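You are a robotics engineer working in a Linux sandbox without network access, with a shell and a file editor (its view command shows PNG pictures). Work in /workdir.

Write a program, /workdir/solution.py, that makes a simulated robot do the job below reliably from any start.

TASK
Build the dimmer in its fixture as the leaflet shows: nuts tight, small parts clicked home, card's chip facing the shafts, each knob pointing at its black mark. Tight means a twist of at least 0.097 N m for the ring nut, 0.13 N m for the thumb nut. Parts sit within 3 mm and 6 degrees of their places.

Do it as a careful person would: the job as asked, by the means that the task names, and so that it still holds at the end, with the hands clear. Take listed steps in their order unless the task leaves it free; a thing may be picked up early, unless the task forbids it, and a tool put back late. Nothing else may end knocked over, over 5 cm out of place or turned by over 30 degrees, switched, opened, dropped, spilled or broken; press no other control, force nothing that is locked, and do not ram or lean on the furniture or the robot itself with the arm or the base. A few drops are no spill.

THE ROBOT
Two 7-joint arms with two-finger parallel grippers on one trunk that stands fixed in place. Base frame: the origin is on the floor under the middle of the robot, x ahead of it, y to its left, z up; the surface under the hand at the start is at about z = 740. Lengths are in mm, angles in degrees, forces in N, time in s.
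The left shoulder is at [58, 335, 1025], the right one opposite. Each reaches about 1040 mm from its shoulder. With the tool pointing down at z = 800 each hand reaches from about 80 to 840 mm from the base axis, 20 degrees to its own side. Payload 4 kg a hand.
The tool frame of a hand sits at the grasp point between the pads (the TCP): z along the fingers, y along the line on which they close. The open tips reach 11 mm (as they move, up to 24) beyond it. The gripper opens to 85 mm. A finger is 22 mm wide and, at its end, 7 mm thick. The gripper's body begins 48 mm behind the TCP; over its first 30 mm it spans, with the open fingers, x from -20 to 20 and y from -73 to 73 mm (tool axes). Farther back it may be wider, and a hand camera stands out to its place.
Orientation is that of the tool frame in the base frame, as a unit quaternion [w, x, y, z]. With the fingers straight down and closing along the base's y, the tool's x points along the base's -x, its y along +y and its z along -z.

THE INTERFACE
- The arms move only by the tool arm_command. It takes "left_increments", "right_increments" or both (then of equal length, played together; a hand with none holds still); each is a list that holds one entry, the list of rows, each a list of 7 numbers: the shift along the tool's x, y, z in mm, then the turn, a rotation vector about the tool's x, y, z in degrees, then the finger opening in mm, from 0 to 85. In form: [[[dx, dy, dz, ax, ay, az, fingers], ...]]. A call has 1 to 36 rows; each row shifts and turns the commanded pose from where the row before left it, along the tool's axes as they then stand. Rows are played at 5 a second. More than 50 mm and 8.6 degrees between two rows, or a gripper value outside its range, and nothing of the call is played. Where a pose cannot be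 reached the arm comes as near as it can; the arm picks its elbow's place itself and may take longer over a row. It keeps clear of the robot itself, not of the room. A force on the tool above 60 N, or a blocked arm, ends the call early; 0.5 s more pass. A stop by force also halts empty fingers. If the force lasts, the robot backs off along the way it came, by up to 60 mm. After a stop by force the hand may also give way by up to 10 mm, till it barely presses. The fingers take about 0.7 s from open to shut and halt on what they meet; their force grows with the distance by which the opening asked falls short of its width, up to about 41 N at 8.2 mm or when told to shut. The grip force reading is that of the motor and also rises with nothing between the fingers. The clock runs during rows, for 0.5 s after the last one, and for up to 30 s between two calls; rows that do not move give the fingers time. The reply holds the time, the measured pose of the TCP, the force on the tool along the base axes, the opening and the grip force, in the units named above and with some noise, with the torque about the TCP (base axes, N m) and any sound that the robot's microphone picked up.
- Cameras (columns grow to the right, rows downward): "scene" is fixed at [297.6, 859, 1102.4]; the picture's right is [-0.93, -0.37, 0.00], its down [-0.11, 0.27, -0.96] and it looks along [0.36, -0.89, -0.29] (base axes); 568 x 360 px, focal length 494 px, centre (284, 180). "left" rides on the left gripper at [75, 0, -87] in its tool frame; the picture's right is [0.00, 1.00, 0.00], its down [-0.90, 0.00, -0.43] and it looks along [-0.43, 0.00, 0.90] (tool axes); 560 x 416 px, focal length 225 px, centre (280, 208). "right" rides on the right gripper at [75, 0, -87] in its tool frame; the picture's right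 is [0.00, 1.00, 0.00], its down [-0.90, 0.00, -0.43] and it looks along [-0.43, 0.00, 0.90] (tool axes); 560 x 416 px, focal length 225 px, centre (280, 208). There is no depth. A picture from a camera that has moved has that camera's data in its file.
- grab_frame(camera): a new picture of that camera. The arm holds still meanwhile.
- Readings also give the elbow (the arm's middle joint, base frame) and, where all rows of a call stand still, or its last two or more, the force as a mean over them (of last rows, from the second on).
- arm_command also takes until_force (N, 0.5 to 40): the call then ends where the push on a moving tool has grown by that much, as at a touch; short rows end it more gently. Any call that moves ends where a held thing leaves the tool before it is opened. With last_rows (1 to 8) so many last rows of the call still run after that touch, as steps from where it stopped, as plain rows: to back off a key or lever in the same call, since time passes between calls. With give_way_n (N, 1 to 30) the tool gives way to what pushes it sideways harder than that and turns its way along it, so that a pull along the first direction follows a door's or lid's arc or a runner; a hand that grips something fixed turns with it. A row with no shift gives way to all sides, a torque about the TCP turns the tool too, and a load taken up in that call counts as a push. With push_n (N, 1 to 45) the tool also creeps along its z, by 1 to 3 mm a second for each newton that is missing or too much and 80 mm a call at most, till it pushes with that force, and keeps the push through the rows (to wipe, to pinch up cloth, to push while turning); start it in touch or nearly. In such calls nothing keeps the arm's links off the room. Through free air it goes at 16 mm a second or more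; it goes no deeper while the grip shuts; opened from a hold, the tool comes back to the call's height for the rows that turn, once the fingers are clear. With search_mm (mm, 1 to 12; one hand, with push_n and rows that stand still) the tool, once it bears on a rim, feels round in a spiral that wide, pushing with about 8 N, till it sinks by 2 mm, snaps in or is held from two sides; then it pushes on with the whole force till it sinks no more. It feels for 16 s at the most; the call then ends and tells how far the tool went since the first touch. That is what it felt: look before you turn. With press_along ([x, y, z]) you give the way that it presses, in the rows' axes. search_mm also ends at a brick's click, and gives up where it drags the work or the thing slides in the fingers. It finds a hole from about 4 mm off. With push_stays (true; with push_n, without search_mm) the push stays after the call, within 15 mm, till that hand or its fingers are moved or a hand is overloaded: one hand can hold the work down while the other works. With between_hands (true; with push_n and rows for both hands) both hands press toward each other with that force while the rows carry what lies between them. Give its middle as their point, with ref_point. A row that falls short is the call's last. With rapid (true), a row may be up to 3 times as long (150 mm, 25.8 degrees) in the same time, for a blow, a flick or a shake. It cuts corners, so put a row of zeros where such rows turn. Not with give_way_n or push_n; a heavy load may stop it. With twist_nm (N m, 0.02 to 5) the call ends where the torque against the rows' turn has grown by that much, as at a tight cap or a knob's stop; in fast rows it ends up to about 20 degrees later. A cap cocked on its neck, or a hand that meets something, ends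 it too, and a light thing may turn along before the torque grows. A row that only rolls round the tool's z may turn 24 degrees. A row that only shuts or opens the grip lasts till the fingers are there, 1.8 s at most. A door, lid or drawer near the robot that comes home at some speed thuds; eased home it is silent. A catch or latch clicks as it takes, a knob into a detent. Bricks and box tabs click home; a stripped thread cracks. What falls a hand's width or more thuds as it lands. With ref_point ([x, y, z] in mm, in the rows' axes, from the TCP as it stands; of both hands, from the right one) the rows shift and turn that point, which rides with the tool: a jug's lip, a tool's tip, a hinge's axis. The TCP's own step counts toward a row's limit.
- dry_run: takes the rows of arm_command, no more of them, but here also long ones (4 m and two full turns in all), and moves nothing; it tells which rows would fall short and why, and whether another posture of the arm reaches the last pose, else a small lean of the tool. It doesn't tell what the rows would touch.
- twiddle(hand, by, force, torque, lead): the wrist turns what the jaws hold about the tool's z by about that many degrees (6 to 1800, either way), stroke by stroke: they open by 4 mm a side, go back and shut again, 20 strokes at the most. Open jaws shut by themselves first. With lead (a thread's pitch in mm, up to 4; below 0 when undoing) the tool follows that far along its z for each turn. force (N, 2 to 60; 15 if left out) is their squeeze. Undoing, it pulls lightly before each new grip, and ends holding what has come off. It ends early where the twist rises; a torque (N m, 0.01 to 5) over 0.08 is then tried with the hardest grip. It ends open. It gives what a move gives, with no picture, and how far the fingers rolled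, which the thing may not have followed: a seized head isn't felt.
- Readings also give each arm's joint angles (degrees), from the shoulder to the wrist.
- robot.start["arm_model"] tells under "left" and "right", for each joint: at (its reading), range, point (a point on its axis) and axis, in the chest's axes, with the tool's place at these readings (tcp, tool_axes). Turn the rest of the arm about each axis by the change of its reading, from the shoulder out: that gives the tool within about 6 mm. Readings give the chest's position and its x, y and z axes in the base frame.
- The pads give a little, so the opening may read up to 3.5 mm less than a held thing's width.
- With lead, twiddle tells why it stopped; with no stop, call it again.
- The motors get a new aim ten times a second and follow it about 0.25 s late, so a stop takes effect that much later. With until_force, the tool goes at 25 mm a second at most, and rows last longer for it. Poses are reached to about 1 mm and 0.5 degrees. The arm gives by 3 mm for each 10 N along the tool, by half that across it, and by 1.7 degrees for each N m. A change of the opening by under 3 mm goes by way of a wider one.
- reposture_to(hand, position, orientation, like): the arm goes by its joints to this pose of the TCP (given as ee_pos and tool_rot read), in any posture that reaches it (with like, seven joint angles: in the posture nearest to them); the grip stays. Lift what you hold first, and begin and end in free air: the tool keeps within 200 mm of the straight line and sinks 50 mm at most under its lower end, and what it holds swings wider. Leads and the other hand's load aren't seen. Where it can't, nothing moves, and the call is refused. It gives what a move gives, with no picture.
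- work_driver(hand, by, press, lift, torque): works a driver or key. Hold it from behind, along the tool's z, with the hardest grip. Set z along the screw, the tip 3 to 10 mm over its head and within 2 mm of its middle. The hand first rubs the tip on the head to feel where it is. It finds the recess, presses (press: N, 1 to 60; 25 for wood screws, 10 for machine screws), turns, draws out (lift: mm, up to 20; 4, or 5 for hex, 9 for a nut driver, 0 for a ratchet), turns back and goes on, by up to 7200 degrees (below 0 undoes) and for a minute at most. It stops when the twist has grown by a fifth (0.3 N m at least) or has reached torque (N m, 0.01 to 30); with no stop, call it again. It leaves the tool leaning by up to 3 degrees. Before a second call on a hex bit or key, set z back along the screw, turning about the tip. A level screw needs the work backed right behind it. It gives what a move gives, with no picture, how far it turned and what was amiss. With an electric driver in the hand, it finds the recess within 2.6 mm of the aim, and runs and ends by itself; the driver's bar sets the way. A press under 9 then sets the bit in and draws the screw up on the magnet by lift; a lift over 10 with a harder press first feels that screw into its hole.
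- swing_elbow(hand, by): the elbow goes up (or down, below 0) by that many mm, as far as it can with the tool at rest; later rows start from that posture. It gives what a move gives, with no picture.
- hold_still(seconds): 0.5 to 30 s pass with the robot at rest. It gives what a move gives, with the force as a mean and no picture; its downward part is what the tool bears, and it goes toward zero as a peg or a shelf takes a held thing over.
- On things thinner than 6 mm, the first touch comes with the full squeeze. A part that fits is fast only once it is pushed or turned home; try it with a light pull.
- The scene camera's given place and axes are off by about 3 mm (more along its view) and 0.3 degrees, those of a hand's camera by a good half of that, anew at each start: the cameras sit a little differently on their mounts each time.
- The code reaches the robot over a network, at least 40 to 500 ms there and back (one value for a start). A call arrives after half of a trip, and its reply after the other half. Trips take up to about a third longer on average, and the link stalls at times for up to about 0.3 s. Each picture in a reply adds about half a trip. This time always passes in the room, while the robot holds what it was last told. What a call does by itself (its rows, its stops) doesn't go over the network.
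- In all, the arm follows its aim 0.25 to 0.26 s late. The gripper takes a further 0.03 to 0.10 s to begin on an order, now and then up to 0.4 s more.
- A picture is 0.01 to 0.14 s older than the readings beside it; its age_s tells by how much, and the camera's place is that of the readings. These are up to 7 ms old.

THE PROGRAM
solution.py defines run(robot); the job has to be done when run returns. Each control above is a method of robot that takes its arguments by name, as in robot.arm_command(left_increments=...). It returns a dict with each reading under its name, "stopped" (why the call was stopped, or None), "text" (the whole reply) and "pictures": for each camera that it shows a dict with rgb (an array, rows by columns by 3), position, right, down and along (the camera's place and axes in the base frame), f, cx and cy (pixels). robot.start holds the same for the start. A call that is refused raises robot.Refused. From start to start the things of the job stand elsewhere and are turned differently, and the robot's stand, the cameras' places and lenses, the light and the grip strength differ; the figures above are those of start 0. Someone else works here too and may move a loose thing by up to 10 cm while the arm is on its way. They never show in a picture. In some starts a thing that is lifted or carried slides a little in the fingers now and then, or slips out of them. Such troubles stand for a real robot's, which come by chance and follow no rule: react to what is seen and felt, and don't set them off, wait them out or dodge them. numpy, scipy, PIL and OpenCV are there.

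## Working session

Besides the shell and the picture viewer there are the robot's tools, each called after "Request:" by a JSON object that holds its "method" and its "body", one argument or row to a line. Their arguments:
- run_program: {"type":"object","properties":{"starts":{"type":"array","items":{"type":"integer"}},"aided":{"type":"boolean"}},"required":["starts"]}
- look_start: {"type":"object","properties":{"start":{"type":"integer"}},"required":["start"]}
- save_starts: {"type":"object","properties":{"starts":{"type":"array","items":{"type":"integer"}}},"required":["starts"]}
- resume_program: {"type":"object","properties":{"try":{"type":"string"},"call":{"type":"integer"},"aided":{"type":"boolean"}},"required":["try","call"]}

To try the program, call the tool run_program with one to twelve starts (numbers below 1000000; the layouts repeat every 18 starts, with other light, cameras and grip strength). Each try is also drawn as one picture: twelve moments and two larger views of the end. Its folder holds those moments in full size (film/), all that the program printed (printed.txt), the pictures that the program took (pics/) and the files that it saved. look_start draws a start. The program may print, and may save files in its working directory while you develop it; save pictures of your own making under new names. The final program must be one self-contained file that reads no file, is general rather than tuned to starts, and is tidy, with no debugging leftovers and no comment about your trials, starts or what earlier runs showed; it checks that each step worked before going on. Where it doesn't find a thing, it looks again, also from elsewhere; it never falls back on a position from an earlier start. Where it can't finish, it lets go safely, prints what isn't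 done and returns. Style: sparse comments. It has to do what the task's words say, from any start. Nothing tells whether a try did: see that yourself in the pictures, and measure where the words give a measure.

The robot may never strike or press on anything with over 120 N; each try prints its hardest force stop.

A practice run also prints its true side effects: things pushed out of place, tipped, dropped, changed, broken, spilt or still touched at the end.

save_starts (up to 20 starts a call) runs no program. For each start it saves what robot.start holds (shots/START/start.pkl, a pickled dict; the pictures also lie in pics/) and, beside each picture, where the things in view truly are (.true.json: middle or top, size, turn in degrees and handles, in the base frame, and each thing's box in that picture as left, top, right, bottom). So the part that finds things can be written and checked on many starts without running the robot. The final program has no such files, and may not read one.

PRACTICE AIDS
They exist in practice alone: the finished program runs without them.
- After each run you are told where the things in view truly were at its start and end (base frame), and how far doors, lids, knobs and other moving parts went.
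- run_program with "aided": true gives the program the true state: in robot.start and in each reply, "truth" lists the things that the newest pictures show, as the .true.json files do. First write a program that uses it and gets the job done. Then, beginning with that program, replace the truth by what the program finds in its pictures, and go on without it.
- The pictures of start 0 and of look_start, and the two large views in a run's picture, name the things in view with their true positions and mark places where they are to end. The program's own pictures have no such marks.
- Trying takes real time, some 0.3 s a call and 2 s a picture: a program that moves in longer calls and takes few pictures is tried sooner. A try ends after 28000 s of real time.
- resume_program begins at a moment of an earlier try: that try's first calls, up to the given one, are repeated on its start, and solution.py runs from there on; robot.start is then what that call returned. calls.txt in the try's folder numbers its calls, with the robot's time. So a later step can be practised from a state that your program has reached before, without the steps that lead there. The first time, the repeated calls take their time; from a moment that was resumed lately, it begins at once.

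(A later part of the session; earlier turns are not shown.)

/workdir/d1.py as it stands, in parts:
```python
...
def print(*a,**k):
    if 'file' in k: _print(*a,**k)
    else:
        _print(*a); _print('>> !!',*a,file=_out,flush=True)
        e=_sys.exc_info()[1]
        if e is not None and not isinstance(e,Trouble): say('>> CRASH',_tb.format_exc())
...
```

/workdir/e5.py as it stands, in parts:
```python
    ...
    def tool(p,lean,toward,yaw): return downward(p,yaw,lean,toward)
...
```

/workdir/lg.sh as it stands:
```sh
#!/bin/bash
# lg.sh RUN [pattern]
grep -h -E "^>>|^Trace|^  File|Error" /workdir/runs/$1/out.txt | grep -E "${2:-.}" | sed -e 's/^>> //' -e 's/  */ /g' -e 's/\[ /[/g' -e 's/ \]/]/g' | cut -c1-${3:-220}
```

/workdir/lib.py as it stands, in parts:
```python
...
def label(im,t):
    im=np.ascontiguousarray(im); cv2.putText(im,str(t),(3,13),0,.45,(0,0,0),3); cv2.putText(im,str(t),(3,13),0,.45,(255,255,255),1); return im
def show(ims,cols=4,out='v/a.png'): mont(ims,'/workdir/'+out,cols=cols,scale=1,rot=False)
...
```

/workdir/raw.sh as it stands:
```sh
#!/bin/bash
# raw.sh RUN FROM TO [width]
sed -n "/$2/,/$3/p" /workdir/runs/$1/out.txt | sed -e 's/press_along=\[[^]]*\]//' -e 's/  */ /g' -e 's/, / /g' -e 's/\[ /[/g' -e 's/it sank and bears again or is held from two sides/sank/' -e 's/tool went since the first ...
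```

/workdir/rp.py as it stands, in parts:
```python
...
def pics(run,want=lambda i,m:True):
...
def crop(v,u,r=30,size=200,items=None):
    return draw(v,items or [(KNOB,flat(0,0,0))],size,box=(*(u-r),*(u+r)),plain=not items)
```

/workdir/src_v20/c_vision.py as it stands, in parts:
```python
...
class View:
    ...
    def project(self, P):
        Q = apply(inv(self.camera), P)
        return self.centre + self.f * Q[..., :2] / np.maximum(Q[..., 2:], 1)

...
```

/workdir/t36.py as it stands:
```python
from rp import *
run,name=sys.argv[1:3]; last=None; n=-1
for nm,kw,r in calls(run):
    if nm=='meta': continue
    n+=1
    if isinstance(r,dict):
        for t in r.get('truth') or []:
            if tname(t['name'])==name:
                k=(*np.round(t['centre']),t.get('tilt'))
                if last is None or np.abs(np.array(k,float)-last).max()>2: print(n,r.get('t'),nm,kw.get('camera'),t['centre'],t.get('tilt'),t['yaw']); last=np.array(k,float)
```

Request:
{"method": "run_program", "body": {
  "starts": [0,3,9,13,7,4,16,5,11,12,14,17],
  "aided": true
}}

```text
start 0: the program ran to its end; ended at 3366 s after 1199 calls; force stops 0; side effects: none; picture: runs/021_start0/film.png
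truly, at the start (base frame, mm): dimmer board middle [781.0, 231.0, 764.0], turned 49.0 degrees; dimmer cover middle [766.0, -4.0, 755.0], turned 91.0 degrees; blue relay middle [829.0, -111.0, 749.0], turned 87.0 degrees; red driver card middle [664.0, -235.0, 753.0], turned -90.0 degrees; ceramic fuse middle [664.0, -325.0, 755.0], turned -90.0 degrees; ring nut middle [669.0, 379.0, 744.0], turned -116.0 degrees; red knob middle [565.0, 186.0, 749.0], turned -22.0 degrees; red lamp lens middle [605.0, -415.0, 749.0], turned -179.0 degrees; ring nut middle [525.0, 273.0, 744.0], turned -61.0 degrees; yellow knob middle [848.0, 357.0, 749.0], turned 140.0 degrees; yellow lamp lens middle [535.0, 22.0, 749.0], turned -60.0 degrees; ring nut middle [510.0, 131.0, 744.0], turned -62.0 degrees; green knob middle [666.0, 192.0, 749.0], turned 24.0 degrees; green lamp lens middle [631.0, 128.0, 755.0], turned 157.0 degrees; ring nut middle [509.0, 62.0, 744.0], turned -36.0 degrees; blue knob middle [610.0, 200.0, 749.0], turned 20.0 degrees
truly, at the end (base frame, mm): dimmer board middle [640.0, -11.0, 784.0], turned -90.0 degrees; dimmer cover middle [640.0, -10.0, 769.0], turned -90.0 degrees; blue relay middle [653.0, 29.0, 771.0], turned 91.0 degrees; ring nut middle [669.0, 379.0, 744.0], turned -116.0 degrees; red knob middle [520.0, 90.0, 749.0], turned 136.0 degrees; red lamp lens middle [605.0, -415.0, 749.0], turned -179.0 degrees; ring nut middle [630.0, 9.0, 794.0], turned -68.0 degrees; yellow knob middle [521.0, -150.0, 749.0], turned 135.0 degrees; yellow lamp lens middle [535.0, 22.0, 749.0], turned -60.0 degrees; ring nut middle [630.0, 49.0, 794.0], turned -66.0 degrees; green knob middle [666.0, 192.0, 749.0], turned 24.0 degrees; green lamp lens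 middle [631.0, 128.0, 755.0], turned 157.0 degrees; ring nut middle [519.0, -29.0, 744.0], turned 45.0 degrees; blue knob middle [610.0, 200.0, 749.0], turned 20.0 degrees; blue lamp lens middle [487.0, -304.0, 749.0], turned 173.0 degrees; thumb nut middle [589.0, 311.0, 746.0], turned 163.0 degrees

start 3: the program ran to its end; ended at 1427 s after 572 calls; force stops 0; side effects: none; picture: runs/021_start3/film.png
truly, at the start (base frame, mm): dimmer board middle [879.0, 247.0, 764.0], turned -35.0 degrees; dimmer cover middle [898.0, -93.0, 755.0], turned -73.0 degrees; blue relay middle [647.0, -53.0, 749.0], turned 161.0 degrees; red driver card middle [764.0, -235.0, 753.0], turned -90.0 degrees; ceramic fuse middle [764.0, -325.0, 755.0], turned -90.0 degrees; ring nut middle [726.0, 282.0, 744.0], turned 6.0 degrees; red knob middle [671.0, 180.0, 749.0], turned 99.0 degrees; red lamp lens middle [598.0, -399.0, 749.0], turned 0.0 degrees; ring nut middle [710.0, 344.0, 744.0], turned -112.0 degrees; yellow knob middle [784.0, 346.0, 749.0], turned -24.0 degrees; yellow lamp lens middle [578.0, -343.0, 749.0], turned -117.0 degrees; ring nut middle [682.0, 231.0, 744.0], turned -88.0 degrees; green knob middle [666.0, 4.0, 749.0], turned 134.0 degrees; green lamp lens middle [634.0, 76.0, 749.0], turned 168.0 degrees; ring nut middle [584.0, 109.0, 744.0], turned -89.0 degrees; blue knob middle [643.0, 268.0, 749.0], turned -96.0 degrees
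truly, at the end (base frame, mm): dimmer board middle [740.0, -10.0, 784.0], turned -90.0 degrees; dimmer cover middle [740.0, -9.0, 769.0], turned -90.0 degrees; red driver card middle [764.0, -235.0, 753.0], turned -90.0 degrees; ceramic fuse middle [764.0, -325.0, 755.0], turned -90.0 degrees; red knob middle [730.0, 50.0, 804.0], turned -91.0 degrees; red lamp lens middle [598.0, -399.0, 749.0], turned 0.0 degrees; ring nut middle [710.0, 344.0, 744.0], turned -112.0 degrees; yellow knob middle [730.0, 10.0, 808.0], turned -99.0 degrees; yellow lamp lens middle [578.0, -343.0, 749.0], turned -117.0 degrees; ring nut middle [621.0, -151.0, 744.0], turned 30.0 degrees; green knob middle [666.0, 4.0, 749.0], turned 134.0 degrees; blue knob middle [643.0, 268.0, 749.0], turned -96.0 degrees; blue lamp lens middle [658.0, -360.0, 749.0], turned 103.0 degrees; thumb nut middle [740.0, 90.0, 795.0], turned 105.0 degrees; thumb nut middle [615.0, -26.0, 749.0], turned 43.0 degrees; lead box middle [665.0, -525.0, 760.0], turned -2.0 degrees

start 9: the program ran to its end; ended at 2327 s after 913 calls; force stops 0; side effects: none; picture: runs/021_start9/film.png
truly, at the start (base frame, mm): dimmer board middle [784.0, 286.0, 764.0], turned 37.0 degrees; dimmer cover middle [756.0, 56.0, 755.0], turned -72.0 degrees; blue relay middle [427.0, -27.0, 749.0], turned 80.0 degrees; red driver card middle [614.0, -235.0, 753.0], turned -90.0 degrees; ceramic fuse middle [614.0, -325.0, 755.0], turned -90.0 degrees; ring nut middle [482.0, 321.0, 744.0], turned 43.0 degrees; red knob middle [622.0, 185.0, 749.0], turned 19.0 degrees; red lamp lens middle [575.0, -322.0, 753.0], turned 65.0 degrees; ring nut middle [538.0, 208.0, 744.0], turned -118.0 degrees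; yellow knob middle [664.0, 329.0, 749.0], turned -83.0 degrees; yellow lamp lens middle [673.0, -159.0, 749.0], turned 107.0 degrees; ring nut middle [556.0, 302.0, 744.0], turned -167.0 degrees; green knob middle [560.0, 162.0, 749.0], turned -154.0 degrees; green lamp lens middle [460.0, 6.0, 749.0], turned -56.0 degrees; ring nut middle [512.0, 145.0, 744.0], turned -34.0 degrees; blue knob middle [498.0, 252.0, 749.0], turned -107.0 degrees
truly, at the end (base frame, mm): dimmer board middle [591.0, -11.0, 784.0], turned -90.0 degrees; dimmer cover middle [590.0, -10.0, 769.0], turned -90.0 degrees; ring nut middle [581.0, 9.0, 794.0], turned 26.0 degrees; red knob middle [471.0, -110.0, 749.0], turned 135.0 degrees; red lamp lens middle [575.0, -322.0, 753.0], turned 65.0 degrees; ring nut middle [581.0, 49.0, 794.0], turned -125.0 degrees; yellow knob middle [472.0, -167.0, 749.0], turned 135.0 degrees; green knob middle [560.0, 162.0, 749.0], turned -154.0 degrees; green lamp lens middle [460.0, 6.0, 749.0], turned -56.0 degrees; thumb nut middle [428.0, 302.0, 746.0], turned 13.0 degrees; thumb nut middle [590.0, 90.0, 795.0], turned 154.0 degrees; lead box middle [515.0, -525.0, 760.0], turned -2.0 degrees; blue lid middle [605.0, 535.0, 757.0], turned -90.0 degrees; potentiometer box middle [505.0, -620.0, 765.0], turned 3.0 degrees; nut box middle [665.0, -530.0, 756.0], turned 4.0 degrees; knob box middle [660.0, -620.0, 762.0], turned -5.0 degrees

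start 13: the program ran to its end; ended at 1150 s after 429 calls; force stops 0; side effects: none; picture: runs/021_start13/film.png
truly, at the start (base frame, mm): dimmer board middle [825.0, 303.0, 764.0], turned 75.0 degrees; dimmer cover middle [647.0, 79.0, 755.0], turned 99.0 degrees; blue relay middle [454.0, -257.0, 749.0], turned 120.0 degrees; red driver card middle [564.0, -185.0, 753.0], turned -90.0 degrees; ceramic fuse middle [564.0, -275.0, 755.0], turned -90.0 degrees; ring nut middle [616.0, 349.0, 744.0], turned -126.0 degrees; red knob middle [639.0, 276.0, 749.0], turned -175.0 degrees; red lamp lens middle [515.0, -253.0, 753.0], turned 116.0 degrees; ring nut middle [563.0, 286.0, 744.0], turned 127.0 degrees; yellow knob middle [679.0, 330.0, 749.0], turned 166.0 degrees; yellow lamp lens middle [419.0, -350.0, 749.0], turned -62.0 degrees; ring nut middle [462.0, 203.0, 744.0], turned 70.0 degrees; green knob middle [621.0, 223.0, 749.0], turned 91.0 degrees; green lamp lens middle [449.0, -78.0, 749.0], turned -12.0 degrees; ring nut middle [404.0, 72.0, 744.0], turned 65.0 degrees; blue knob middle [435.0, 311.0, 749.0], turned 10.0 degrees
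truly, at the end (base frame, mm): dimmer board middle [539.0, 39.0, 784.0], turned -90.0 degrees; dimmer cover middle [539.0, 40.0, 769.0], turned -90.0 degrees; ring nut middle [616.0, 349.0, 744.0], turned -126.0 degrees; red knob middle [529.0, 99.0, 804.0], turned -90.0 degrees; red lamp lens middle [557.0, 100.0, 787.0], turned 127.0 degrees; ring nut middle [563.0, 286.0, 744.0], turned 127.0 degrees; yellow lamp lens middle [419.0, -350.0, 749.0], turned -62.0 degrees; ring nut middle [462.0, 203.0, 744.0], turned 70.0 degrees; green knob middle [529.0, 19.0, 804.0], turned -90.0 degrees; green lamp lens middle [557.0, 20.0, 787.0], turned -12.0 degrees; ring nut middle [529.0, -21.0, 794.0], turned -64.0 degrees; blue knob middle [435.0, 311.0, 749.0], turned 10.0 degrees; thumb nut middle [540.0, 139.0, 795.0], turned -180.0 degrees; thumb nut middle [415.0, 178.0, 748.0], turned -101.0 degrees; lead box middle [465.0, -475.0, 760.0], turned -2.0 degrees; blue lid middle [555.0, 585.0, 757.0], turned -90.0 degrees

start 7: the program ran to its end; ended at 1090 s after 323 calls; force stops 0; side effects: none; picture: runs/021_start7/film.png
truly, at the start (base frame, mm): dimmer board middle [811.0, 154.0, 764.0], turned -46.0 degrees; dimmer cover middle [772.0, -162.0, 755.0], turned -89.0 degrees; blue relay middle [553.0, -69.0, 749.0], turned 37.0 degrees; red driver card middle [664.0, -185.0, 753.0], turned -90.0 degrees; ceramic fuse middle [664.0, -275.0, 755.0], turned -90.0 degrees; ring nut middle [608.0, 364.0, 744.0], turned 42.0 degrees; red knob middle [676.0, 282.0, 749.0], turned -54.0 degrees; red lamp lens middle [530.0, -252.0, 749.0], turned -13.0 degrees; ring nut middle [474.0, 223.0, 744.0], turned -116.0 degrees; yellow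 knob middle [751.0, 361.0, 749.0], turned 32.0 degrees; ring nut middle [592.0, 300.0, 744.0], turned -56.0 degrees; green knob middle [675.0, 219.0, 749.0], turned -70.0 degrees; green lamp lens middle [492.0, -186.0, 749.0], turned -179.0 degrees; ring nut middle [575.0, 228.0, 744.0], turned 119.0 degrees; blue knob middle [779.0, 290.0, 749.0], turned -128.0 degrees; blue lamp lens middle [556.0, -202.0, 749.0], turned -134.0 degrees
truly, at the end (base frame, mm): dimmer board middle [641.0, 40.0, 785.0], turned -90.0 degrees; dimmer cover middle [641.0, 40.0, 769.0], turned -90.0 degrees; blue relay middle [553.0, -69.0, 749.0], turned 37.0 degrees; red driver card middle [664.0, -185.0, 753.0], turned -90.0 degrees; ring nut middle [608.0, 364.0, 744.0], turned 42.0 degrees; red knob middle [631.0, 100.0, 804.0], turned -90.0 degrees; red lamp lens middle [530.0, -252.0, 749.0], turned -13.0 degrees; ring nut middle [474.0, 223.0, 744.0], turned -116.0 degrees; yellow knob middle [631.0, 60.0, 804.0], turned -90.0 degrees; ring nut middle [592.0, 300.0, 744.0], turned -56.0 degrees; green knob middle [631.0, 20.0, 804.0], turned -90.0 degrees; green lamp lens middle [492.0, -186.0, 749.0], turned -179.0 degrees; ring nut middle [631.0, 60.0, 789.0], turned 106.0 degrees; blue knob middle [631.0, -20.0, 804.0], turned -90.0 degrees; blue lamp lens middle [556.0, -202.0, 749.0], turned -134.0 degrees; thumb nut middle [496.0, 319.0, 746.0], turned -53.0 degrees
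truly, parts that move: brown carton left bottom flap turns from 90 (shut) to 0 (open) degrees: 0 at the start, 0 to 0 on the way, 0 at the end
left thumb nut: the fingers closed to 0.1 mm on the thumb nut
red knob: the red knob points another way than it did
yellow knob: the yellow knob points another way than it did
green knob: the green knob points another way than it did

start 4: the program ran to its end; ended at 2078 s after 497 calls; force stops 0; side effects: none; picture: runs/021_start4/film.png
truly, at the start (base frame, mm): dimmer board middle [850.0, 329.0, 764.0], turned -124.0 degrees; dimmer cover middle [803.0, -161.0, 755.0], turned -80.0 degrees; blue relay middle [583.0, -134.0, 749.0], turned 86.0 degrees; red driver card middle [714.0, -235.0, 753.0], turned -90.0 degrees; ceramic fuse middle [714.0, -325.0, 755.0], turned -90.0 degrees; ring nut middle [562.0, 273.0, 744.0], turned 34.0 degrees; red knob middle [812.0, 159.0, 749.0], turned -128.0 degrees; red lamp lens middle [621.0, -190.0, 749.0], turned -50.0 degrees; ring nut middle [557.0, 222.0, 744.0], turned 101.0 degrees; yellow knob middle [690.0, 338.0, 749.0], turned -156.0 degrees; yellow lamp lens middle [605.0, 24.0, 749.0], turned 74.0 degrees; ring nut middle [529.0, 114.0, 744.0], turned 22.0 degrees; green knob middle [736.0, 185.0, 749.0], turned 19.0 degrees; green lamp lens middle [582.0, -50.0, 749.0], turned -16.0 degrees; ring nut middle [689.0, 222.0, 744.0], turned -75.0 degrees; blue knob middle [714.0, 265.0, 749.0], turned -108.0 degrees
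truly, at the end (base frame, mm): dimmer board middle [690.0, -10.0, 785.0], turned -90.0 degrees; dimmer cover middle [691.0, -10.0, 769.0], turned -90.0 degrees; ring nut middle [680.0, -70.0, 789.0], turned 24.0 degrees; red knob middle [681.0, 50.0, 804.0], turned -90.0 degrees; red lamp lens middle [709.0, 50.0, 787.0], turned -49.0 degrees; ring nut middle [680.0, -30.0, 789.0], turned 91.0 degrees; yellow knob middle [681.0, 10.0, 804.0], turned -92.0 degrees; yellow lamp lens middle [709.0, 10.0, 787.0], turned 74.0 degrees; ring nut middle [681.0, 50.0, 789.0], turned 7.0 degrees; green knob middle [680.0, -30.0, 804.0], turned -90.0 degrees; green lamp lens middle [709.0, -30.0, 787.0], turned -16.0 degrees; ring nut middle [681.0, 10.0, 789.0], turned -86.0 degrees; blue knob middle [680.0, -70.0, 804.0], turned -90.0 degrees; blue lamp lens middle [709.0, -70.0, 787.0], turned -18.0 degrees; thumb nut middle [690.0, 90.0, 790.0], turned -123.0 degrees; thumb nut middle [690.0, -110.0, 790.0], turned 133.0 degrees

start 16: the program ran to its end; ended at 2387 s after 520 calls; force stops 0; side effects: none; picture: runs/021_start16/film.png
truly, at the start (base frame, mm): dimmer board middle [721.0, 233.0, 764.0], turned -104.0 degrees; dimmer cover middle [727.0, -65.0, 755.0], turned -92.0 degrees; blue relay middle [722.0, -247.0, 749.0], turned 88.0 degrees; red driver card middle [614.0, -285.0, 753.0], turned -90.0 degrees; ceramic fuse middle [614.0, -375.0, 755.0], turned -90.0 degrees; ring nut middle [457.0, 308.0, 744.0], turned 177.0 degrees; red knob middle [631.0, 145.0, 749.0], turned 165.0 degrees; red lamp lens middle [456.0, -276.0, 749.0], turned -93.0 degrees; ring nut middle [603.0, 275.0, 744.0], turned 48.0 degrees;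 yellow knob middle [559.0, 265.0, 749.0], turned -1.0 degrees; yellow lamp lens middle [763.0, -232.0, 749.0], turned -16.0 degrees; ring nut middle [430.0, 122.0, 744.0], turned 71.0 degrees; green knob middle [585.0, 149.0, 749.0], turned 12.0 degrees; green lamp lens middle [538.0, -469.0, 749.0], turned 16.0 degrees; ring nut middle [499.0, 41.0, 744.0], turned 0.0 degrees; blue knob middle [583.0, 196.0, 749.0], turned -95.0 degrees
truly, at the end (base frame, mm): dimmer cover middle [590.0, -61.0, 769.0], turned -90.0 degrees; ring nut middle [580.0, -81.0, 789.0], turned 166.0 degrees; red knob middle [580.0, -1.0, 804.0], turned -92.0 degrees; red lamp lens middle [608.0, -1.0, 787.0], turned -91.0 degrees; yellow knob middle [580.0, -41.0, 804.0], turned -89.0 degrees; yellow lamp lens middle [608.0, -41.0, 787.0], turned -17.0 degrees; ring nut middle [580.0, -41.0, 789.0], turned 37.0 degrees; green knob middle [580.0, -81.0, 804.0], turned -91.0 degrees; green lamp lens middle [608.0, -81.0, 787.0], turned 16.0 degrees; blue knob middle [580.0, -121.0, 804.0], turned -90.0 degrees; blue lamp lens middle [608.0, -121.0, 787.0], turned 87.0 degrees; thumb nut middle [590.0, 40.0, 790.0], turned 19.0 degrees; thumb nut middle [590.0, -160.0, 790.0], turned 131.0 degrees; lead box middle [515.0, -575.0, 760.0], turned -2.0 degrees; blue lid middle [605.0, 485.0, 757.0], turned -90.0 degrees; potentiometer box middle [505.0, -670.0, 765.0], turned 3.0 degrees
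left thumb nut: the fingers closed to 0.0 mm on the thumb nut
ring nut of the yellow channel: the ring nut slipped in the fingers or out of them

start 5: the program ran to its end; ended at 2191 s after 514 calls; force stops 0; side effects: none; picture: runs/021_start5/film.png
truly, at the start (base frame, mm): dimmer board middle [832.0, 239.0, 764.0], turned 86.0 degrees; dimmer cover middle [825.0, 18.0, 755.0], turned -122.0 degrees; blue relay middle [560.0, -76.0, 749.0], turned 85.0 degrees; red driver card middle [714.0, -235.0, 753.0], turned -90.0 degrees; ceramic fuse middle [715.0, -325.0, 755.0], turned -90.0 degrees; ring nut middle [569.0, 338.0, 744.0], turned -82.0 degrees; red knob middle [724.0, 232.0, 749.0], turned -160.0 degrees; red lamp lens middle [611.0, -47.0, 749.0], turned 84.0 degrees; ring nut middle [635.0, 336.0, 744.0], turned 156.0 degrees; yellow knob middle [687.0, 335.0, 749.0], turned -168.0 degrees; yellow lamp lens middle [874.0, -147.0, 749.0], turned -44.0 degrees; ring nut middle [521.0, 109.0, 744.0], turned -157.0 degrees; green knob middle [587.0, 94.0, 749.0], turned 135.0 degrees; green lamp lens middle [626.0, 74.0, 749.0], turned -8.0 degrees; ring nut middle [588.0, 42.0, 744.0], turned 46.0 degrees; blue knob middle [627.0, 182.0, 749.0], turned -86.0 degrees
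truly, at the end (base frame, mm): dimmer board middle [689.0, -10.0, 785.0], turned -90.0 degrees; dimmer cover middle [689.0, -10.0, 769.0], turned -90.0 degrees; ring nut middle [679.0, -70.0, 789.0], turned -100.0 degrees; red knob middle [679.0, 50.0, 804.0], turned -89.0 degrees; red lamp lens middle [707.0, 50.0, 787.0], turned 84.0 degrees; ring nut middle [679.0, -30.0, 789.0], turned 138.0 degrees; yellow knob middle [679.0, 10.0, 804.0], turned -90.0 degrees; yellow lamp lens middle [707.0, 10.0, 787.0], turned -43.0 degrees; ring nut middle [679.0, 10.0, 789.0], turned -175.0 degrees; green knob middle [679.0, -30.0, 804.0], turned -90.0 degrees; green lamp lens middle [708.0, -30.0, 787.0], turned -8.0 degrees; ring nut middle [679.0, 50.0, 789.0], turned 27.0 degrees; blue knob middle [679.0, -70.0, 804.0], turned -90.0 degrees; blue lamp lens middle [708.0, -70.0, 787.0], turned -88.0 degrees; thumb nut middle [690.0, -110.0, 790.0], turned -83.0 degrees; thumb nut middle [690.0, 90.0, 790.0], turned -128.0 degrees
red knob: the fingers closed to 0.0 mm on the red knob

start 11: the program ran to its end; ended at 2293 s after 560 calls; force stops 0; side effects: none; picture: runs/021_start11/film.png
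truly, at the start (base frame, mm): dimmer board middle [829.0, 248.0, 764.0], turned -81.0 degrees; dimmer cover middle [836.0, 18.0, 755.0], turned -99.0 degrees; blue relay middle [843.0, -165.0, 749.0], turned -30.0 degrees; red driver card middle [714.0, -185.0, 753.0], turned -90.0 degrees; ceramic fuse middle [714.0, -275.0, 755.0], turned -90.0 degrees; ring nut middle [632.0, 396.0, 744.0], turned 105.0 degrees; red knob middle [657.0, 236.0, 749.0], turned -36.0 degrees; red lamp lens middle [896.0, -202.0, 749.0], turned 64.0 degrees; ring nut middle [543.0, 272.0, 744.0], turned 62.0 degrees; yellow knob middle [742.0, 293.0, 749.0], turned -49.0 degrees; yellow lamp lens middle [543.0, -78.0, 749.0], turned -89.0 degrees; ring nut middle [573.0, 201.0, 744.0], turned 20.0 degrees; green knob middle [753.0, 242.0, 749.0], turned 51.0 degrees; green lamp lens middle [570.0, 169.0, 749.0], turned 86.0 degrees; ring nut middle [560.0, 135.0, 744.0], turned -121.0 degrees; blue knob middle [625.0, 282.0, 749.0], turned 105.0 degrees
truly, at the end (base frame, mm): dimmer board middle [690.0, 40.0, 785.0], turned -90.0 degrees; dimmer cover middle [690.0, 40.0, 769.0], turned -90.0 degrees; ring nut middle [680.0, -20.0, 789.0], turned 88.0 degrees; red knob middle [680.0, 100.0, 804.0], turned -91.0 degrees; red lamp lens middle [708.0, 100.0, 787.0], turned 60.0 degrees; ring nut middle [680.0, 20.0, 789.0], turned 52.0 degrees; yellow knob middle [680.0, 60.0, 804.0], turned -90.0 degrees; yellow lamp lens middle [708.0, 60.0, 787.0], turned -89.0 degrees; ring nut middle [680.0, 60.0, 789.0], turned 5.0 degrees; green knob middle [680.0, 20.0, 804.0], turned -89.0 degrees; green lamp lens middle [708.0, 20.0, 787.0], turned 85.0 degrees; ring nut middle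 [680.0, 100.0, 789.0], turned -140.0 degrees; blue knob middle [680.0, -20.0, 804.0], turned -89.0 degrees; blue lamp lens middle [708.0, -20.0, 787.0], turned 117.0 degrees; thumb nut middle [690.0, 140.0, 790.0], turned 128.0 degrees; thumb nut middle [690.0, -60.0, 790.0], turned 62.0 degrees
yellow knob: the yellow knob points another way than it did
green knob: the fingers closed to 0.0 mm on the green knob

start 12: the program ran to its end; ended at 2165 s after 468 calls; force stops 0; side effects: none; picture: runs/021_start12/film.png
truly, at the start (base frame, mm): dimmer board middle [742.0, 259.0, 764.0], turned -90.0 degrees; dimmer cover middle [725.0, -58.0, 755.0], turned -105.0 degrees; blue relay middle [466.0, -266.0, 749.0], turned -36.0 degrees; red driver card middle [614.0, -185.0, 753.0], turned -90.0 degrees; ceramic fuse middle [614.0, -275.0, 755.0], turned -90.0 degrees; ring nut middle [594.0, 382.0, 744.0], turned -144.0 degrees; red knob middle [656.0, 254.0, 749.0], turned 162.0 degrees; red lamp lens middle [519.0, -282.0, 749.0], turned 134.0 degrees; ring nut middle [597.0, 274.0, 744.0], turned -61.0 degrees; yellow knob middle [731.0, 398.0, 749.0], turned 144.0 degrees; yellow lamp lens middle [673.0, -232.0, 749.0], turned -4.0 degrees; ring nut middle [568.0, 325.0, 744.0], turned -76.0 degrees; green knob middle [751.0, 117.0, 749.0], turned -156.0 degrees; green lamp lens middle [516.0, 121.0, 749.0], turned 127.0 degrees; ring nut middle [445.0, 123.0, 744.0], turned 101.0 degrees; blue knob middle [641.0, 338.0, 749.0], turned -132.0 degrees
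truly, at the end (base frame, mm): dimmer cover middle [590.0, 40.0, 769.0], turned -90.0 degrees; red knob middle [580.0, 100.0, 804.0], turned -90.0 degrees; red lamp lens middle [607.0, 100.0, 787.0], turned 133.0 degrees; ring nut middle [580.0, 60.0, 789.0], turned -74.0 degrees; yellow knob middle [580.0, 60.0, 804.0], turned -89.0 degrees; yellow lamp lens middle [608.0, 60.0, 787.0], turned -4.0 degrees; ring nut middle [580.0, 20.0, 789.0], turned -93.0 degrees; green knob middle [580.0, 20.0, 804.0], turned -90.0 degrees; green lamp lens middle [608.0, 20.0, 787.0], turned 128.0 degrees; ring nut middle [580.0, 100.0, 789.0], turned 83.0 degrees; blue knob middle [580.0, -20.0, 804.0], turned -90.0 degrees; blue lamp lens middle [608.0, -20.0, 787.0], turned 4.0 degrees; thumb nut middle [590.0, -60.0, 790.0], turned 133.0 degrees; thumb nut middle [590.0, 140.0, 790.0], turned -172.0 degrees; lead box middle [515.0, -475.0, 760.0], turned -2.0 degrees; blue lid middle [605.0, 585.0, 757.0], turned -90.0 degrees

start 14: the program ran to its end; ended at 2174 s after 488 calls; force stops 0; side effects: none; picture: runs/021_start14/film.png
truly, at the start (base frame, mm): dimmer board middle [824.0, 348.0, 764.0], turned 170.0 degrees; dimmer cover middle [744.0, 88.0, 755.0], turned 103.0 degrees; blue relay middle [569.0, -181.0, 749.0], turned 141.0 degrees; red driver card middle [664.0, -185.0, 753.0], turned -90.0 degrees; ceramic fuse middle [664.0, -275.0, 755.0], turned -90.0 degrees; ring nut middle [576.0, 304.0, 744.0], turned -173.0 degrees; red knob middle [772.0, 258.0, 749.0], turned -95.0 degrees; red lamp lens middle [489.0, 4.0, 749.0], turned 147.0 degrees; ring nut middle [538.0, 333.0, 744.0], turned -100.0 degrees; yellow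 knob middle [736.0, 427.0, 749.0], turned 73.0 degrees; yellow lamp lens middle [775.0, -97.0, 749.0], turned -116.0 degrees; ring nut middle [543.0, 187.0, 744.0], turned -44.0 degrees; green knob middle [670.0, 277.0, 749.0], turned 25.0 degrees; green lamp lens middle [625.0, -303.0, 753.0], turned 119.0 degrees; ring nut middle [608.0, 228.0, 744.0], turned -105.0 degrees; blue knob middle [679.0, 327.0, 749.0], turned -89.0 degrees
truly, at the end (base frame, mm): dimmer cover middle [641.0, 41.0, 769.0], turned -90.0 degrees; red knob middle [631.0, 100.0, 804.0], turned -89.0 degrees; red lamp lens middle [659.0, 101.0, 787.0], turned 146.0 degrees; ring nut middle [630.0, -20.0, 789.0], turned -114.0 degrees; yellow knob middle [631.0, 60.0, 804.0], turned -90.0 degrees; yellow lamp lens middle [659.0, 61.0, 787.0], turned -115.0 degrees; ring nut middle [631.0, 100.0, 789.0], turned -92.0 degrees; green knob middle [630.0, 20.0, 804.0], turned -89.0 degrees; green lamp lens middle [659.0, 21.0, 787.0], turned 120.0 degrees; ring nut middle [631.0, 60.0, 789.0], turned -117.0 degrees; blue knob middle [630.0, -20.0, 804.0], turned -90.0 degrees; blue lamp lens middle [659.0, -19.0, 787.0], turned -148.0 degrees; thumb nut middle [640.0, -60.0, 790.0], turned -104.0 degrees; thumb nut middle [640.0, 140.0, 790.0], turned 124.0 degrees; lead box middle [565.0, -475.0, 760.0], turned -2.0 degrees; blue lid middle [655.0, 585.0, 757.0], turned -90.0 degrees
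right thumb nut: the fingers closed to 0.0 mm on the thumb nut

start 17: the program ran to its end; ended at 450 s after 149 calls; force stops 0; side effects: none; picture: runs/021_start17/film.png
truly, at the start (base frame, mm): dimmer board middle [519.0, 44.0, 764.0], turned -80.0 degrees; dimmer cover middle [732.0, 90.0, 755.0], turned 87.0 degrees; blue relay middle [498.0, -79.0, 749.0], turned 27.0 degrees; red driver card middle [664.0, -185.0, 753.0], turned -90.0 degrees; ceramic fuse middle [665.0, -275.0, 755.0], turned -90.0 degrees; ring nut middle [583.0, 401.0, 744.0], turned 74.0 degrees; red knob middle [686.0, 304.0, 749.0], turned -63.0 degrees; red lamp lens middle [820.0, -159.0, 749.0], turned 24.0 degrees; ring nut middle [595.0, 315.0, 744.0], turned 136.0 degrees; yellow knob middle [758.0, 390.0, 749.0], turned -76.0 degrees; yellow lamp lens middle [817.0, -275.0, 749.0], turned 29.0 degrees; ring nut middle [512.0, 258.0, 744.0], turned -117.0 degrees; green knob middle [711.0, 241.0, 749.0], turned 130.0 degrees; ring nut middle [535.0, 166.0, 744.0], turned -105.0 degrees; blue knob middle [562.0, 363.0, 749.0], turned 18.0 degrees; blue lamp lens middle [737.0, -156.0, 749.0], turned 69.0 degrees
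truly, at the end (base frame, mm): dimmer board middle [552.0, -28.0, 773.0], turned -34.0 degrees; dimmer cover middle [732.0, 90.0, 755.0], turned 87.0 degrees; blue relay middle [498.0, -79.0, 749.0], turned 27.0 degrees; red driver card middle [664.0, -185.0, 753.0], turned -90.0 degrees; ring nut middle [583.0, 401.0, 744.0], turned 74.0 degrees; red knob middle [686.0, 304.0, 749.0], turned -63.0 degrees; red lamp lens middle [820.0, -159.0, 749.0], turned 24.0 degrees; ring nut middle [595.0, 315.0, 744.0], turned 136.0 degrees; yellow knob middle [758.0, 390.0, 749.0], turned -76.0 degrees; green knob middle [711.0, 241.0, 749.0], turned 130.0 degrees; green lamp lens middle [829.0, 11.0, 749.0], turned 115.0 degrees; blue knob middle [562.0, 363.0, 749.0], turned 18.0 degrees; blue lamp lens middle [737.0, -156.0, 749.0], turned 69.0 degrees; thumb nut middle [540.0, 308.0, 746.0], turned 38.0 degrees; lead box middle [565.0, -475.0, 760.0], turned -2.0 degrees; blue lid middle [655.0, 585.0, 757.0], turned -90.0 degrees
board: the board slipped in the fingers or out of them
board: the board slipped in the fingers or out of them
board: no board was found
board: no board was found
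board: no board was found
board: no board was found
board: no board was found
board: no board was found
gave up on the board; not done: board, relay, card, fuse, cover, left thumb nut, right thumb nut, ring nut of the red channel, ring nut of the yellow channel, ring nut of the green channel, ring nut of the blue channel, red lens, yellow lens, green lens, blue lens, red knob, yellow knob, green knob, blue knob
```

```bash
cd /workdir; ./raw.sh 021_start17 '==== board' 'no board was' 190 | head -70; python t36.py 021_start17 board | head -30
```

```text
>> ==== board t= 47.1 call 18 04:32:31 cpu=3
 #19 arm l30 r30 t=54.5
 #20 pic8
 #21 pic9
 #22 arm l30 r30 t=61.7
 #23 pic10
 #24 pic11
>> plan ('board' 518 43 66) cost=2.0 left w=16.5 lean=0
 #25 arm r16 t=71.5 [519.0 -358.6 900.3] F[-0.6 0.7 -1.1] w85.1 g0.1
 #26 arm l19 t=76.3 [504.6 60.9 820.6] F[-0.6 -0.8 -0.4] w39.8 g0.1
 #27 pic12
>> hover left board 0.4s [0.22 -0.19 -0. 0.23] s=0.65 fall=0 TRUE d=[0.4 0.9 -0.8] yaw=0 tilt=0
 #28 arm l4 uf=6 t=78.3 [504.2 61.9 817.8] F[0.2 0.1 -0.1] w25.1 g0.1
 #29 arm l11 uf=5 t=81.2 [505.1 62.1 778.8] F[-0.2 -0.4 -0.2] w25.1 g0.0
 #30 arm l4 uf=5 t=82.6 [505.2 61.1 779.1] F[0.3 -0.1 0.1] w25.1 g0.1
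 #31 arm l2 t=83.8 [505.3 61.2 779.2] F[0.9 -0.6 0.3] w16.9 g40.7
>> grasp left board [518.64 43.09 740.3 ] w=16.9 g=40.7 yaw=100 stretch=524
 #32 arm l3 t=85.1 [505.6 60.8 789.9] F[0.0 0.4 -1.0] w16.9 g41.4
 #33 arm l16 t=89.0 [630.1 59.2 848.2] F[-0.5 0.5 -0.9] w16.9 g40.0
 #34 arm l10 uf=5 t=91.2 [630.3 58.7 823.0] F[0.3 0.5 1.0] w6.0 g39.3 STOP row 7: force [line]
>> !! board: the board slipped in the fingers or out of them
 #35 arm l2 t=92.2 [630.4 58.6 823.0] F[-0.6 1.1 1.2] w6.0 g38.9
 #36 arm r2 t=93.2 [519.1 -358.6 900.4] F[0.7 0.4 -0.8] w85.1 g0.1
 #37 arm r7 t=95.2 [519.5 -358.8 935.9] F[0.4 0.4 -1.2] w85.1 g0.0
 #38 arm l2 t=96.3 [629.7 59.5 827.4] F[0.8 0.1 -1.2] w6.0 g39.3
>> put_down left board [539.54 -200.38 740.3 0. 0. 0. ]
 #39 arm l22 t=100.2 [582.1 -33.2 858.4] F[-4.4 1.2 3.5] w0.2 g30.7 STOP row 10: the held thing left the tool [meas]
>> !! board: the board slipped in the fingers or out of them
 #40 arm l2 t=101.2 [582.3 -32.7 858.3] F[-3.6 2.4 4.4] w0.2 g30.9
>> ==== board t= 101.2 call 40 04:33:30 cpu=11
 #41 arm l29 r29 t=109.4
 #42 pic13
 #43 pic14
 #44 arm l30 r30 t=116.6
 #45 pic15
 #46 pic16
 #47 arm l34 r34 t=130.3
 #48 pic17
 #49 pic18
 #50 arm l33 r33 t=138.2
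 #51 pic19
 #52 pic20
 #53 arm l27 r27 t=148.2
 #54 pic21
 #55 pic22
 #56 arm l30 r30 t=155.3
 #57 pic23
 #58 pic24
>> !! board: no board was found
>> ==== board t= 155.3 call 58 04:34:31 cpu=25
 #59 arm l33 r33 t=167.2
 #60 pic25
 #61 pic26
 #62 arm l30 r30 t=174.3
 #63 pic27
 #64 pic28
 #65 arm l34 r34 t=187.8
 #66 pic29
 #67 pic30
 #68 arm l33 r33 t=195.6
 #69 pic31
 #70 pic32
 #71 arm l27 r27 t=205.0
 #72 pic33
 #73 pic34
 #74 arm l30 r30 t=212.1
 #75 pic35
 #76 pic36
>> !! board: no board was found
>> ==== board t= 212.1 call 76 04:35:29 cpu=38
0 0.0 start None [519.0, 44.0, 764.0] 0 -80.0
32 85.1 arm_command None [519.0, 43.0, 775.0] 0 -80.0
33 89.0 arm_command None [640.0, 40.0, 833.0] 0 -89.0
34 91.2 arm_command None [640.0, 40.0, 784.0] 0 -90.0
38 96.3 arm_command None [640.0, 40.0, 789.0] 0 -90.0
39 100.2 arm_command None [580.0, -19.0, 837.0] 25 -34.0
41 109.4 arm_command None [552.0, -28.0, 773.0] 6 -34.0
```

View /workdir/runs/021_start17/film.png

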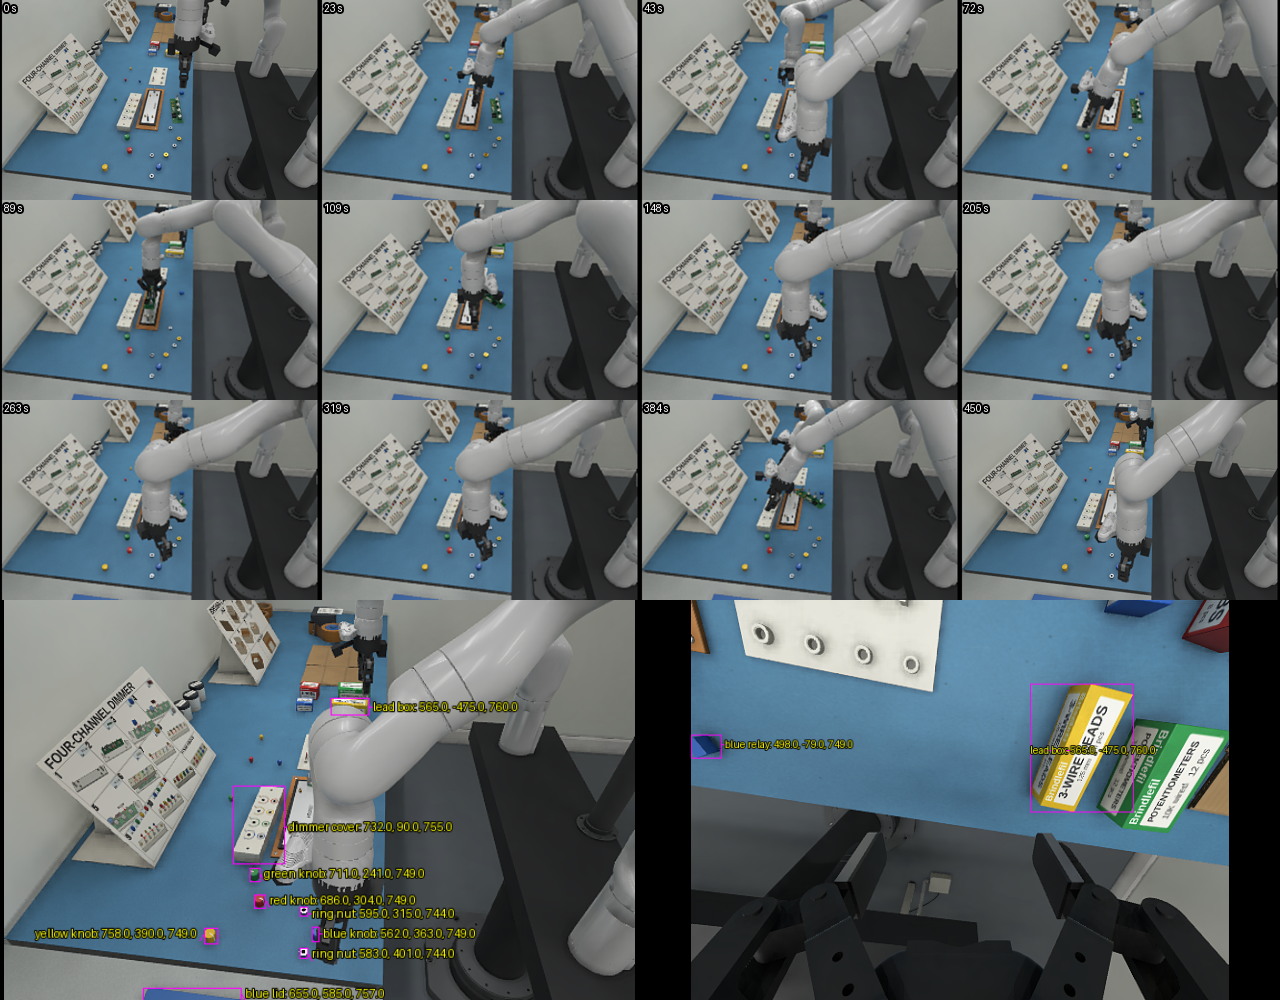

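```bash
cd /workdir && ./lg.sh 021_start0 '====|DEV|TIP|!!|hover|HANDOVER|HOME|CRASH' 135 | sed -e 's/TRUE d=//' -e 's/hover //' | sed -n '3,200p' | cut -c1-120 | head -130
```

```text
==== relay t= 103.2 call 40 04:32:32 cpu=10
DEV tip ('relay', 828, -109, 94) cost=5.2 right w=19.0 lean=25
right relay 0.6s [-0.25 -0.46 0. 0.82] s=0.74 fall=0 [0.8 -0.7 0.3] yaw=-180 tilt=0
DEV tip ('relay', 520, -110, 100, 'fall1') cost=6.2 right w=19.0 lean=115
right relay 5.8s [0. -0.11 1.69 -0.] s=1.45 fall=1 [-0.1 -0.3 -0.2] yaw=-5 tilt=90
DEV done
left relay 6.2s [-1.51 -0.87 18. 0.] s=1.42 fall=3 [0.8 -0.2 0.3] yaw=-0 tilt=180
TIP plan 1s cost=5.0 right w=19.0 lean=155 [519.64 -72.34 758.6 80.18 80.18 -61.52]
right relay 6.6s [0.53 0.55 0. -178.66] s=1.49 fall=3 [0.3 -0.7 0.3] yaw=-179 tilt=180
right relay 6.1s [0. -0.54 -1.19 -0.] s=1.43 fall=1 [-0.4 -1.1 -0.2] yaw=-105 tilt=90
HANDOVER [529.64 -9.72 844.9 -35.18 35.18 84.92]
right relay 0.7s [0.54 1.46 -0. 1.72] s=0.95 fall=0 [-0.2 -0.7 0.3] yaw=178 tilt=0
==== cover t= 417.2 call 154 04:37:42 cpu=46
left cover 0.4s [0.6 0.5 0. 0.05] s=0.86 fall=0 [0.5 -0.2 0.3] yaw=-0 tilt=0
left cover 0.4s [0.95 -0.9 0. -0.41] s=0.82 fall=0 [0.6 0.1 0.3] yaw=0 tilt=0
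==== left thumb nut t= 491.8 call 185 04:38:57 cpu=50
DEV tip ('thumb nut', 502, 230, 95) cost=5.8 left w=17.4 lean=25
left thumb nut 0.7s [0.13 0.22 0. -90.] s=0.92 fall=0 [0.7 -0.4 0.3] yaw=0 tilt=0
DEV tip ('thumb nut', 719, 352, 100, 'fall2') cost=5.5 left w=17.4 lean=115
left thumb nut 7.7s [-0. -1.64 -1.29 0.] s=0.96 fall=2 [0.7 -0. 0.7] yaw=0 tilt=90
DEV done
left thumb nut 0.6s [-0.8 -1.05 -0. 0.] s=0.93 fall=0 [-102.5 74.7 0.3] yaw=0 tilt=0
==== ring nut of the red channel t= 654.2 call 241 04:41:51 cpu=66
DEV tip ('ring nut', 508, 61, 95) cost=5.6 right w=14.5 lean=25
right ring nut 0.4s [0.34 -0.62 -0. -90.] s=0.95 fall=0 [-0.2 -0.2 -0.2] yaw=0 tilt=0
DEV tip ('ring nut', 519, -87, 100, 'fall1') cost=6.2 right w=14.5 lean=120
right ring nut 4.6s [-0. 1.5 1.86 0.] s=0.85 fall=1 [-0.1 -0.4 1.1] yaw=0 tilt=90
DEV done
right ring nut 0.3s [-0.1 -0.33 -0. -0.] s=0.95 fall=0 [0.1 -0.8 -0.2] yaw=0 tilt=180
!! ring nut of the red channel the ring nut of the red channel slid over its thread: it is upside down
==== ring nut of the red channel t= 806.0 call 300 04:44:22 cpu=81
DEV done
left ring nut 7.5s [-0. 0.31 0. 25.64] s=0.99 fall=0 [0.8 0.1 -0.2] yaw=0 tilt=180
!! ring nut of the red channel the ring nut of the red channel slid over its thread: it is upside down
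==== ring nut of the red channel t= 930.3 call 343 04:46:37 cpu=103
left ring nut 6.5s [-0.29 0.34 0. -148.16] s=1.00 fall=0 [0.4 0.1 -0.2] yaw=0 tilt=0
==== ring nut of the yellow channel t= 1018.7 call 374 04:48:29 cpu=119
left ring nut 0.7s [-0.17 0.37 -0. -0.] s=0.95 fall=0 [1.1 -1. -0.2] yaw=0 tilt=0
==== red knob t= 1053.1 call 389 04:49:09 cpu=122
DEV tip ('red knob', 565, 186, 88) cost=5.0 left w=20.1 lean=25
left red knob 0.4s [0.19 -0.61 0. -66.32] s=0.90 fall=0 [0.5 0.1 0.3] yaw=-1 tilt=0
DEV tip ('red knob', 499, 187, 100, 'fall1') cost=5.4 left w=20.1 lean=115
left red knob 6.6s [-0. -1.48 0.36 -0.] s=0.99 fall=1 [0.9 -0.6 0.3] yaw=-45 tilt=90
DEV done
TIP plan 2s cost=5.1 left w=20.1 lean=155 [519.64 72.9 760.86 -80.18 80.18 61.52]
left red knob 4.8s [0.09 -0.05 -0. 96.84] s=0.99 fall=2 [1.3 0.2 0.3] yaw=12 tilt=180
left red knob 6.6s [-0. 0.66 18.21 0.] s=0.90 fall=1 [1.1 -0.2 1.3] yaw=-46 tilt=90
left red knob 8.3s [0. 0.02 0.04 0.] s=0.90 fall=1 [1. -0.2 1.3] yaw=-46 tilt=90
HANDOVER [529.64 -9.72 847.45 35.18 35.18 -84.92]
right red knob 7.3s [-1.16 1.87 18. -0.] s=1.00 fall=2 [0.5 -1.1 0.3] yaw=-91 tilt=180
TIP plan 2s cost=5.0 right w=20.1 lean=155 [519.64 -72.35 760.86 80.18 80.18 -61.52]
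right red knob 6.9s [0.05 0.17 -0. 72.4] s=1.00 fall=2 [0.3 -1.2 0.3] yaw=-113 tilt=180
right red knob 6.7s [-0. -0.1 16.93 0.] s=1.00 fall=1 [0.3 -0.6 0.3] yaw=142 tilt=90
right red knob 7.8s [0. 0.04 -0.17 0.] s=1.00 fall=1 [0.3 -0.5 0.3] yaw=-45 tilt=90
HANDOVER [529.64 -9.72 847.45 -35.18 35.18 84.92]
right red knob 9.1s [-0.79 0.07 18. 0.] s=0.99 fall=2 [0.2 -0.4 0.3] yaw=22 tilt=180
TIP plan 3s cost=5.0 right w=20.1 lean=155 [519.64 -72.35 760.86 80.18 80.18 -61.52]
right red knob 6.1s [-0.1 0.09 -0. -86.13] s=0.99 fall=2 [0.1 -0.3 0.3] yaw=2 tilt=180
right red knob 10.0s [-0. -0.31 16.96 -0.] s=1.00 fall=1 [-0.2 -0.6 0.3] yaw=138 tilt=90
right red knob 8.8s [0. -0.03 17.87 -0.] s=1.00 fall=1 [-0.2 -0.5 0.3] yaw=-43 tilt=90
right red knob 8.1s [-0. 0.12 17.85 0.] s=1.00 fall=1 [-0.3 -0.6 0.3] yaw=137 tilt=90
!! red knob the red knob could not be picked up
==== red knob t= 1646.3 call 599 05:00:16 cpu=240
right red knob 8.6s [-8.04 0.44 10.1 -1.83] s=1.00 fall=1 [-0.3 -0.5 0.3] yaw=-45 tilt=90
right red knob 8.2s [-0. 0.03 0.03 -0.] s=1.00 fall=1 [-0.3 -0.4 0.3] yaw=-44 tilt=90
HANDOVER [529.64 -9.72 847.45 -35.18 35.18 84.92]
left red knob 8.9s [-2.22 -0.11 0. 0.45] s=0.94 fall=0 [0.5 -0.2 0.3] yaw=-0 tilt=0
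!! red knob the red knob did not go into its place
==== red knob t= 1915.9 call 689 05:05:41 cpu=276
left red knob 5.4s [-0.22 0.4 0. -0.53] s=0.94 fall=0 [0.8 0.1 0.3] yaw=0 tilt=0
!! red knob the red knob did not go into its place
==== red knob t= 2086.8 call 742 05:10:00 cpu=287
right red knob 8.5s [0.11 0.21 0. -0.69] s=0.93 fall=0 [0. -1.1 0.3] yaw=0 tilt=0
!! red knob the red knob did not go into its place
==== red knob t= 2229.3 call 792 05:13:46 cpu=303
left red knob 8.8s [-0.28 0.12 0. 0.49] s=0.93 fall=0 [0.6 -0.4 0.3] yaw=0 tilt=0
!! red knob the red knob did not go into its place
==== red knob t= 2387.9 call 843 05:18:04 cpu=318
right red knob 7.6s [-0.01 0.02 0. 1.02] s=0.94 fall=0 [0.4 -1.1 0.3] yaw=0 tilt=0
!! red knob the red knob did not go into its place
!! SKIPPED red knob
==== yellow knob t= 2516.8 call 894 05:21:08 cpu=334
left yellow knob 0.3s [-0.4 -0.28 0. -0.59] s=0.94 fall=0 [0.7 0. 0.3] yaw=-0 tilt=0
!! yellow knob the yellow knob did not go into its place
==== yellow knob t= 2653.7 call 942 05:25:31 cpu=343
right yellow knob 7.4s [-0.05 0.04 0. 0.08] s=0.96 fall=0 [-0. -0.4 0.3] yaw=-1 tilt=0
!! yellow knob the yellow knob did not go into its place
==== yellow knob t= 2778.1 call 992 05:29:03 cpu=358
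right yellow knob 9.1s [-0.17 0.09 0. -0.27] s=0.97 fall=0 [-0.2 -0.9 0.3] yaw=-0 tilt=0
!! yellow knob the yellow knob did not go into its place
==== yellow knob t= 2907.4 call 1042 05:32:44 cpu=376
right yellow knob 6.4s [-0.01 0.21 0. -1.6] s=0.97 fall=0 [-0.5 -0.4 0.3] yaw=1 tilt=0
!! yellow knob the yellow knob did not go into its place
==== yellow knob t= 3077.3 call 1096 05:39:09 cpu=389
right yellow knob 8.2s [-0.08 0.05 0. -0.7] s=0.97 fall=0 [0.2 -0.9 0.3] yaw=-1 tilt=0
!! yellow knob the yellow knob did not go into its place
==== yellow knob t= 3217.5 call 1147 05:43:25 cpu=405
right yellow knob 9.9s [-0.13 0.14 0. -0.23] s=0.97 fall=0 [0.3 -1.2 0.3] yaw=0 tilt=0
!! yellow knob the yellow knob did not go into its place
!! SKIPPED yellow knob
```

```bash
cd /workdir && cat > t55.py <<'E'
from rp import *
import sys
ims=[]
for run in sys.argv[2:]:
    for v in pics(run,lambda i,m:m['caller'][-1] in('look_closely','look_round') and not m['load']):
        L=[t for t in v.truth if sys.argv[1] in t['name'] and 60<t.get('tilt',0)<200 and np.linalg.norm(np.array(t['centre'][:2])-v.tool[:2,3])<60]
        if L: ims.append(label(crop(v,v.project(np.array(L[0]['centre'])),26,150),f"{v.i} t{L[0]['tilt']}"))
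print(len(ims)); show(ims[:50],10)
E
python t55.py knob 021_start0 021_start3 021_start9; for s in 3 9; do ./lg.sh 021_start$s '====|TIP|!!|HANDOVER|HOME|CRASH' 70 | tr '\n' '|' | sed -e 's/t= [0-9.]* call [0-9]* [0-9:]* cpu=[0-9]*//g' -e 's/TIP plan[^|]*/TIP/g' -e 's/HANDOVER[^|]*/HO/g'; echo; done
```

```text
108
==== board |==== relay |TIP|HO|==== cover |==== left thumb nut |==== ring nut of the red channel |==== ring nut of the yellow channel |!! ring nut of the yellow channel the ring nut of the yellow channel s|==== ring nut of the yellow channel |==== red knob |==== yellow knob |TIP|HO|!! yellow knob the yellow knob did not click home|==== yellow knob |!! yellow knob the yellow knob did not click home|==== yellow knob |!! yellow knob the yellow knob did not click home|==== yellow knob |!! yellow knob the yellow knob did not click home|==== yellow knob |!! yellow knob the yellow knob did not click home|==== yellow knob |!! yellow knob the yellow knob did not click home|!! SKIPPED yellow knob|
==== board |==== cover |==== left thumb nut |==== ring nut of the red channel |==== ring nut of the yellow channel |==== red knob |TIP|HO|TIP|HO|!! red knob the red knob did not go into its place|==== red knob |!! red knob the red knob did not go into its place|==== red knob |!! red knob the red knob did not go into its place|==== red knob |!! red knob the red knob did not go into its place|==== red knob |!! red knob the red knob did not go into its place|==== red knob |!! red knob the red knob did not go into its place|!! SKIPPED red knob|==== yellow knob |!! yellow knob the yellow knob did not go into its place|==== yellow knob |!! yellow knob the yellow knob did not go into its place|==== yellow knob |!! yellow knob the yellow knob did not go into its place|==== yellow knob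 |!! yellow knob the yellow knob did not go into its place|==== yellow knob |!! yellow knob the yellow knob did not go into its place|==== yellow knob |!! yellow knob the yellow knob did not go into its place|!! SKIPPED yellow knob|
```

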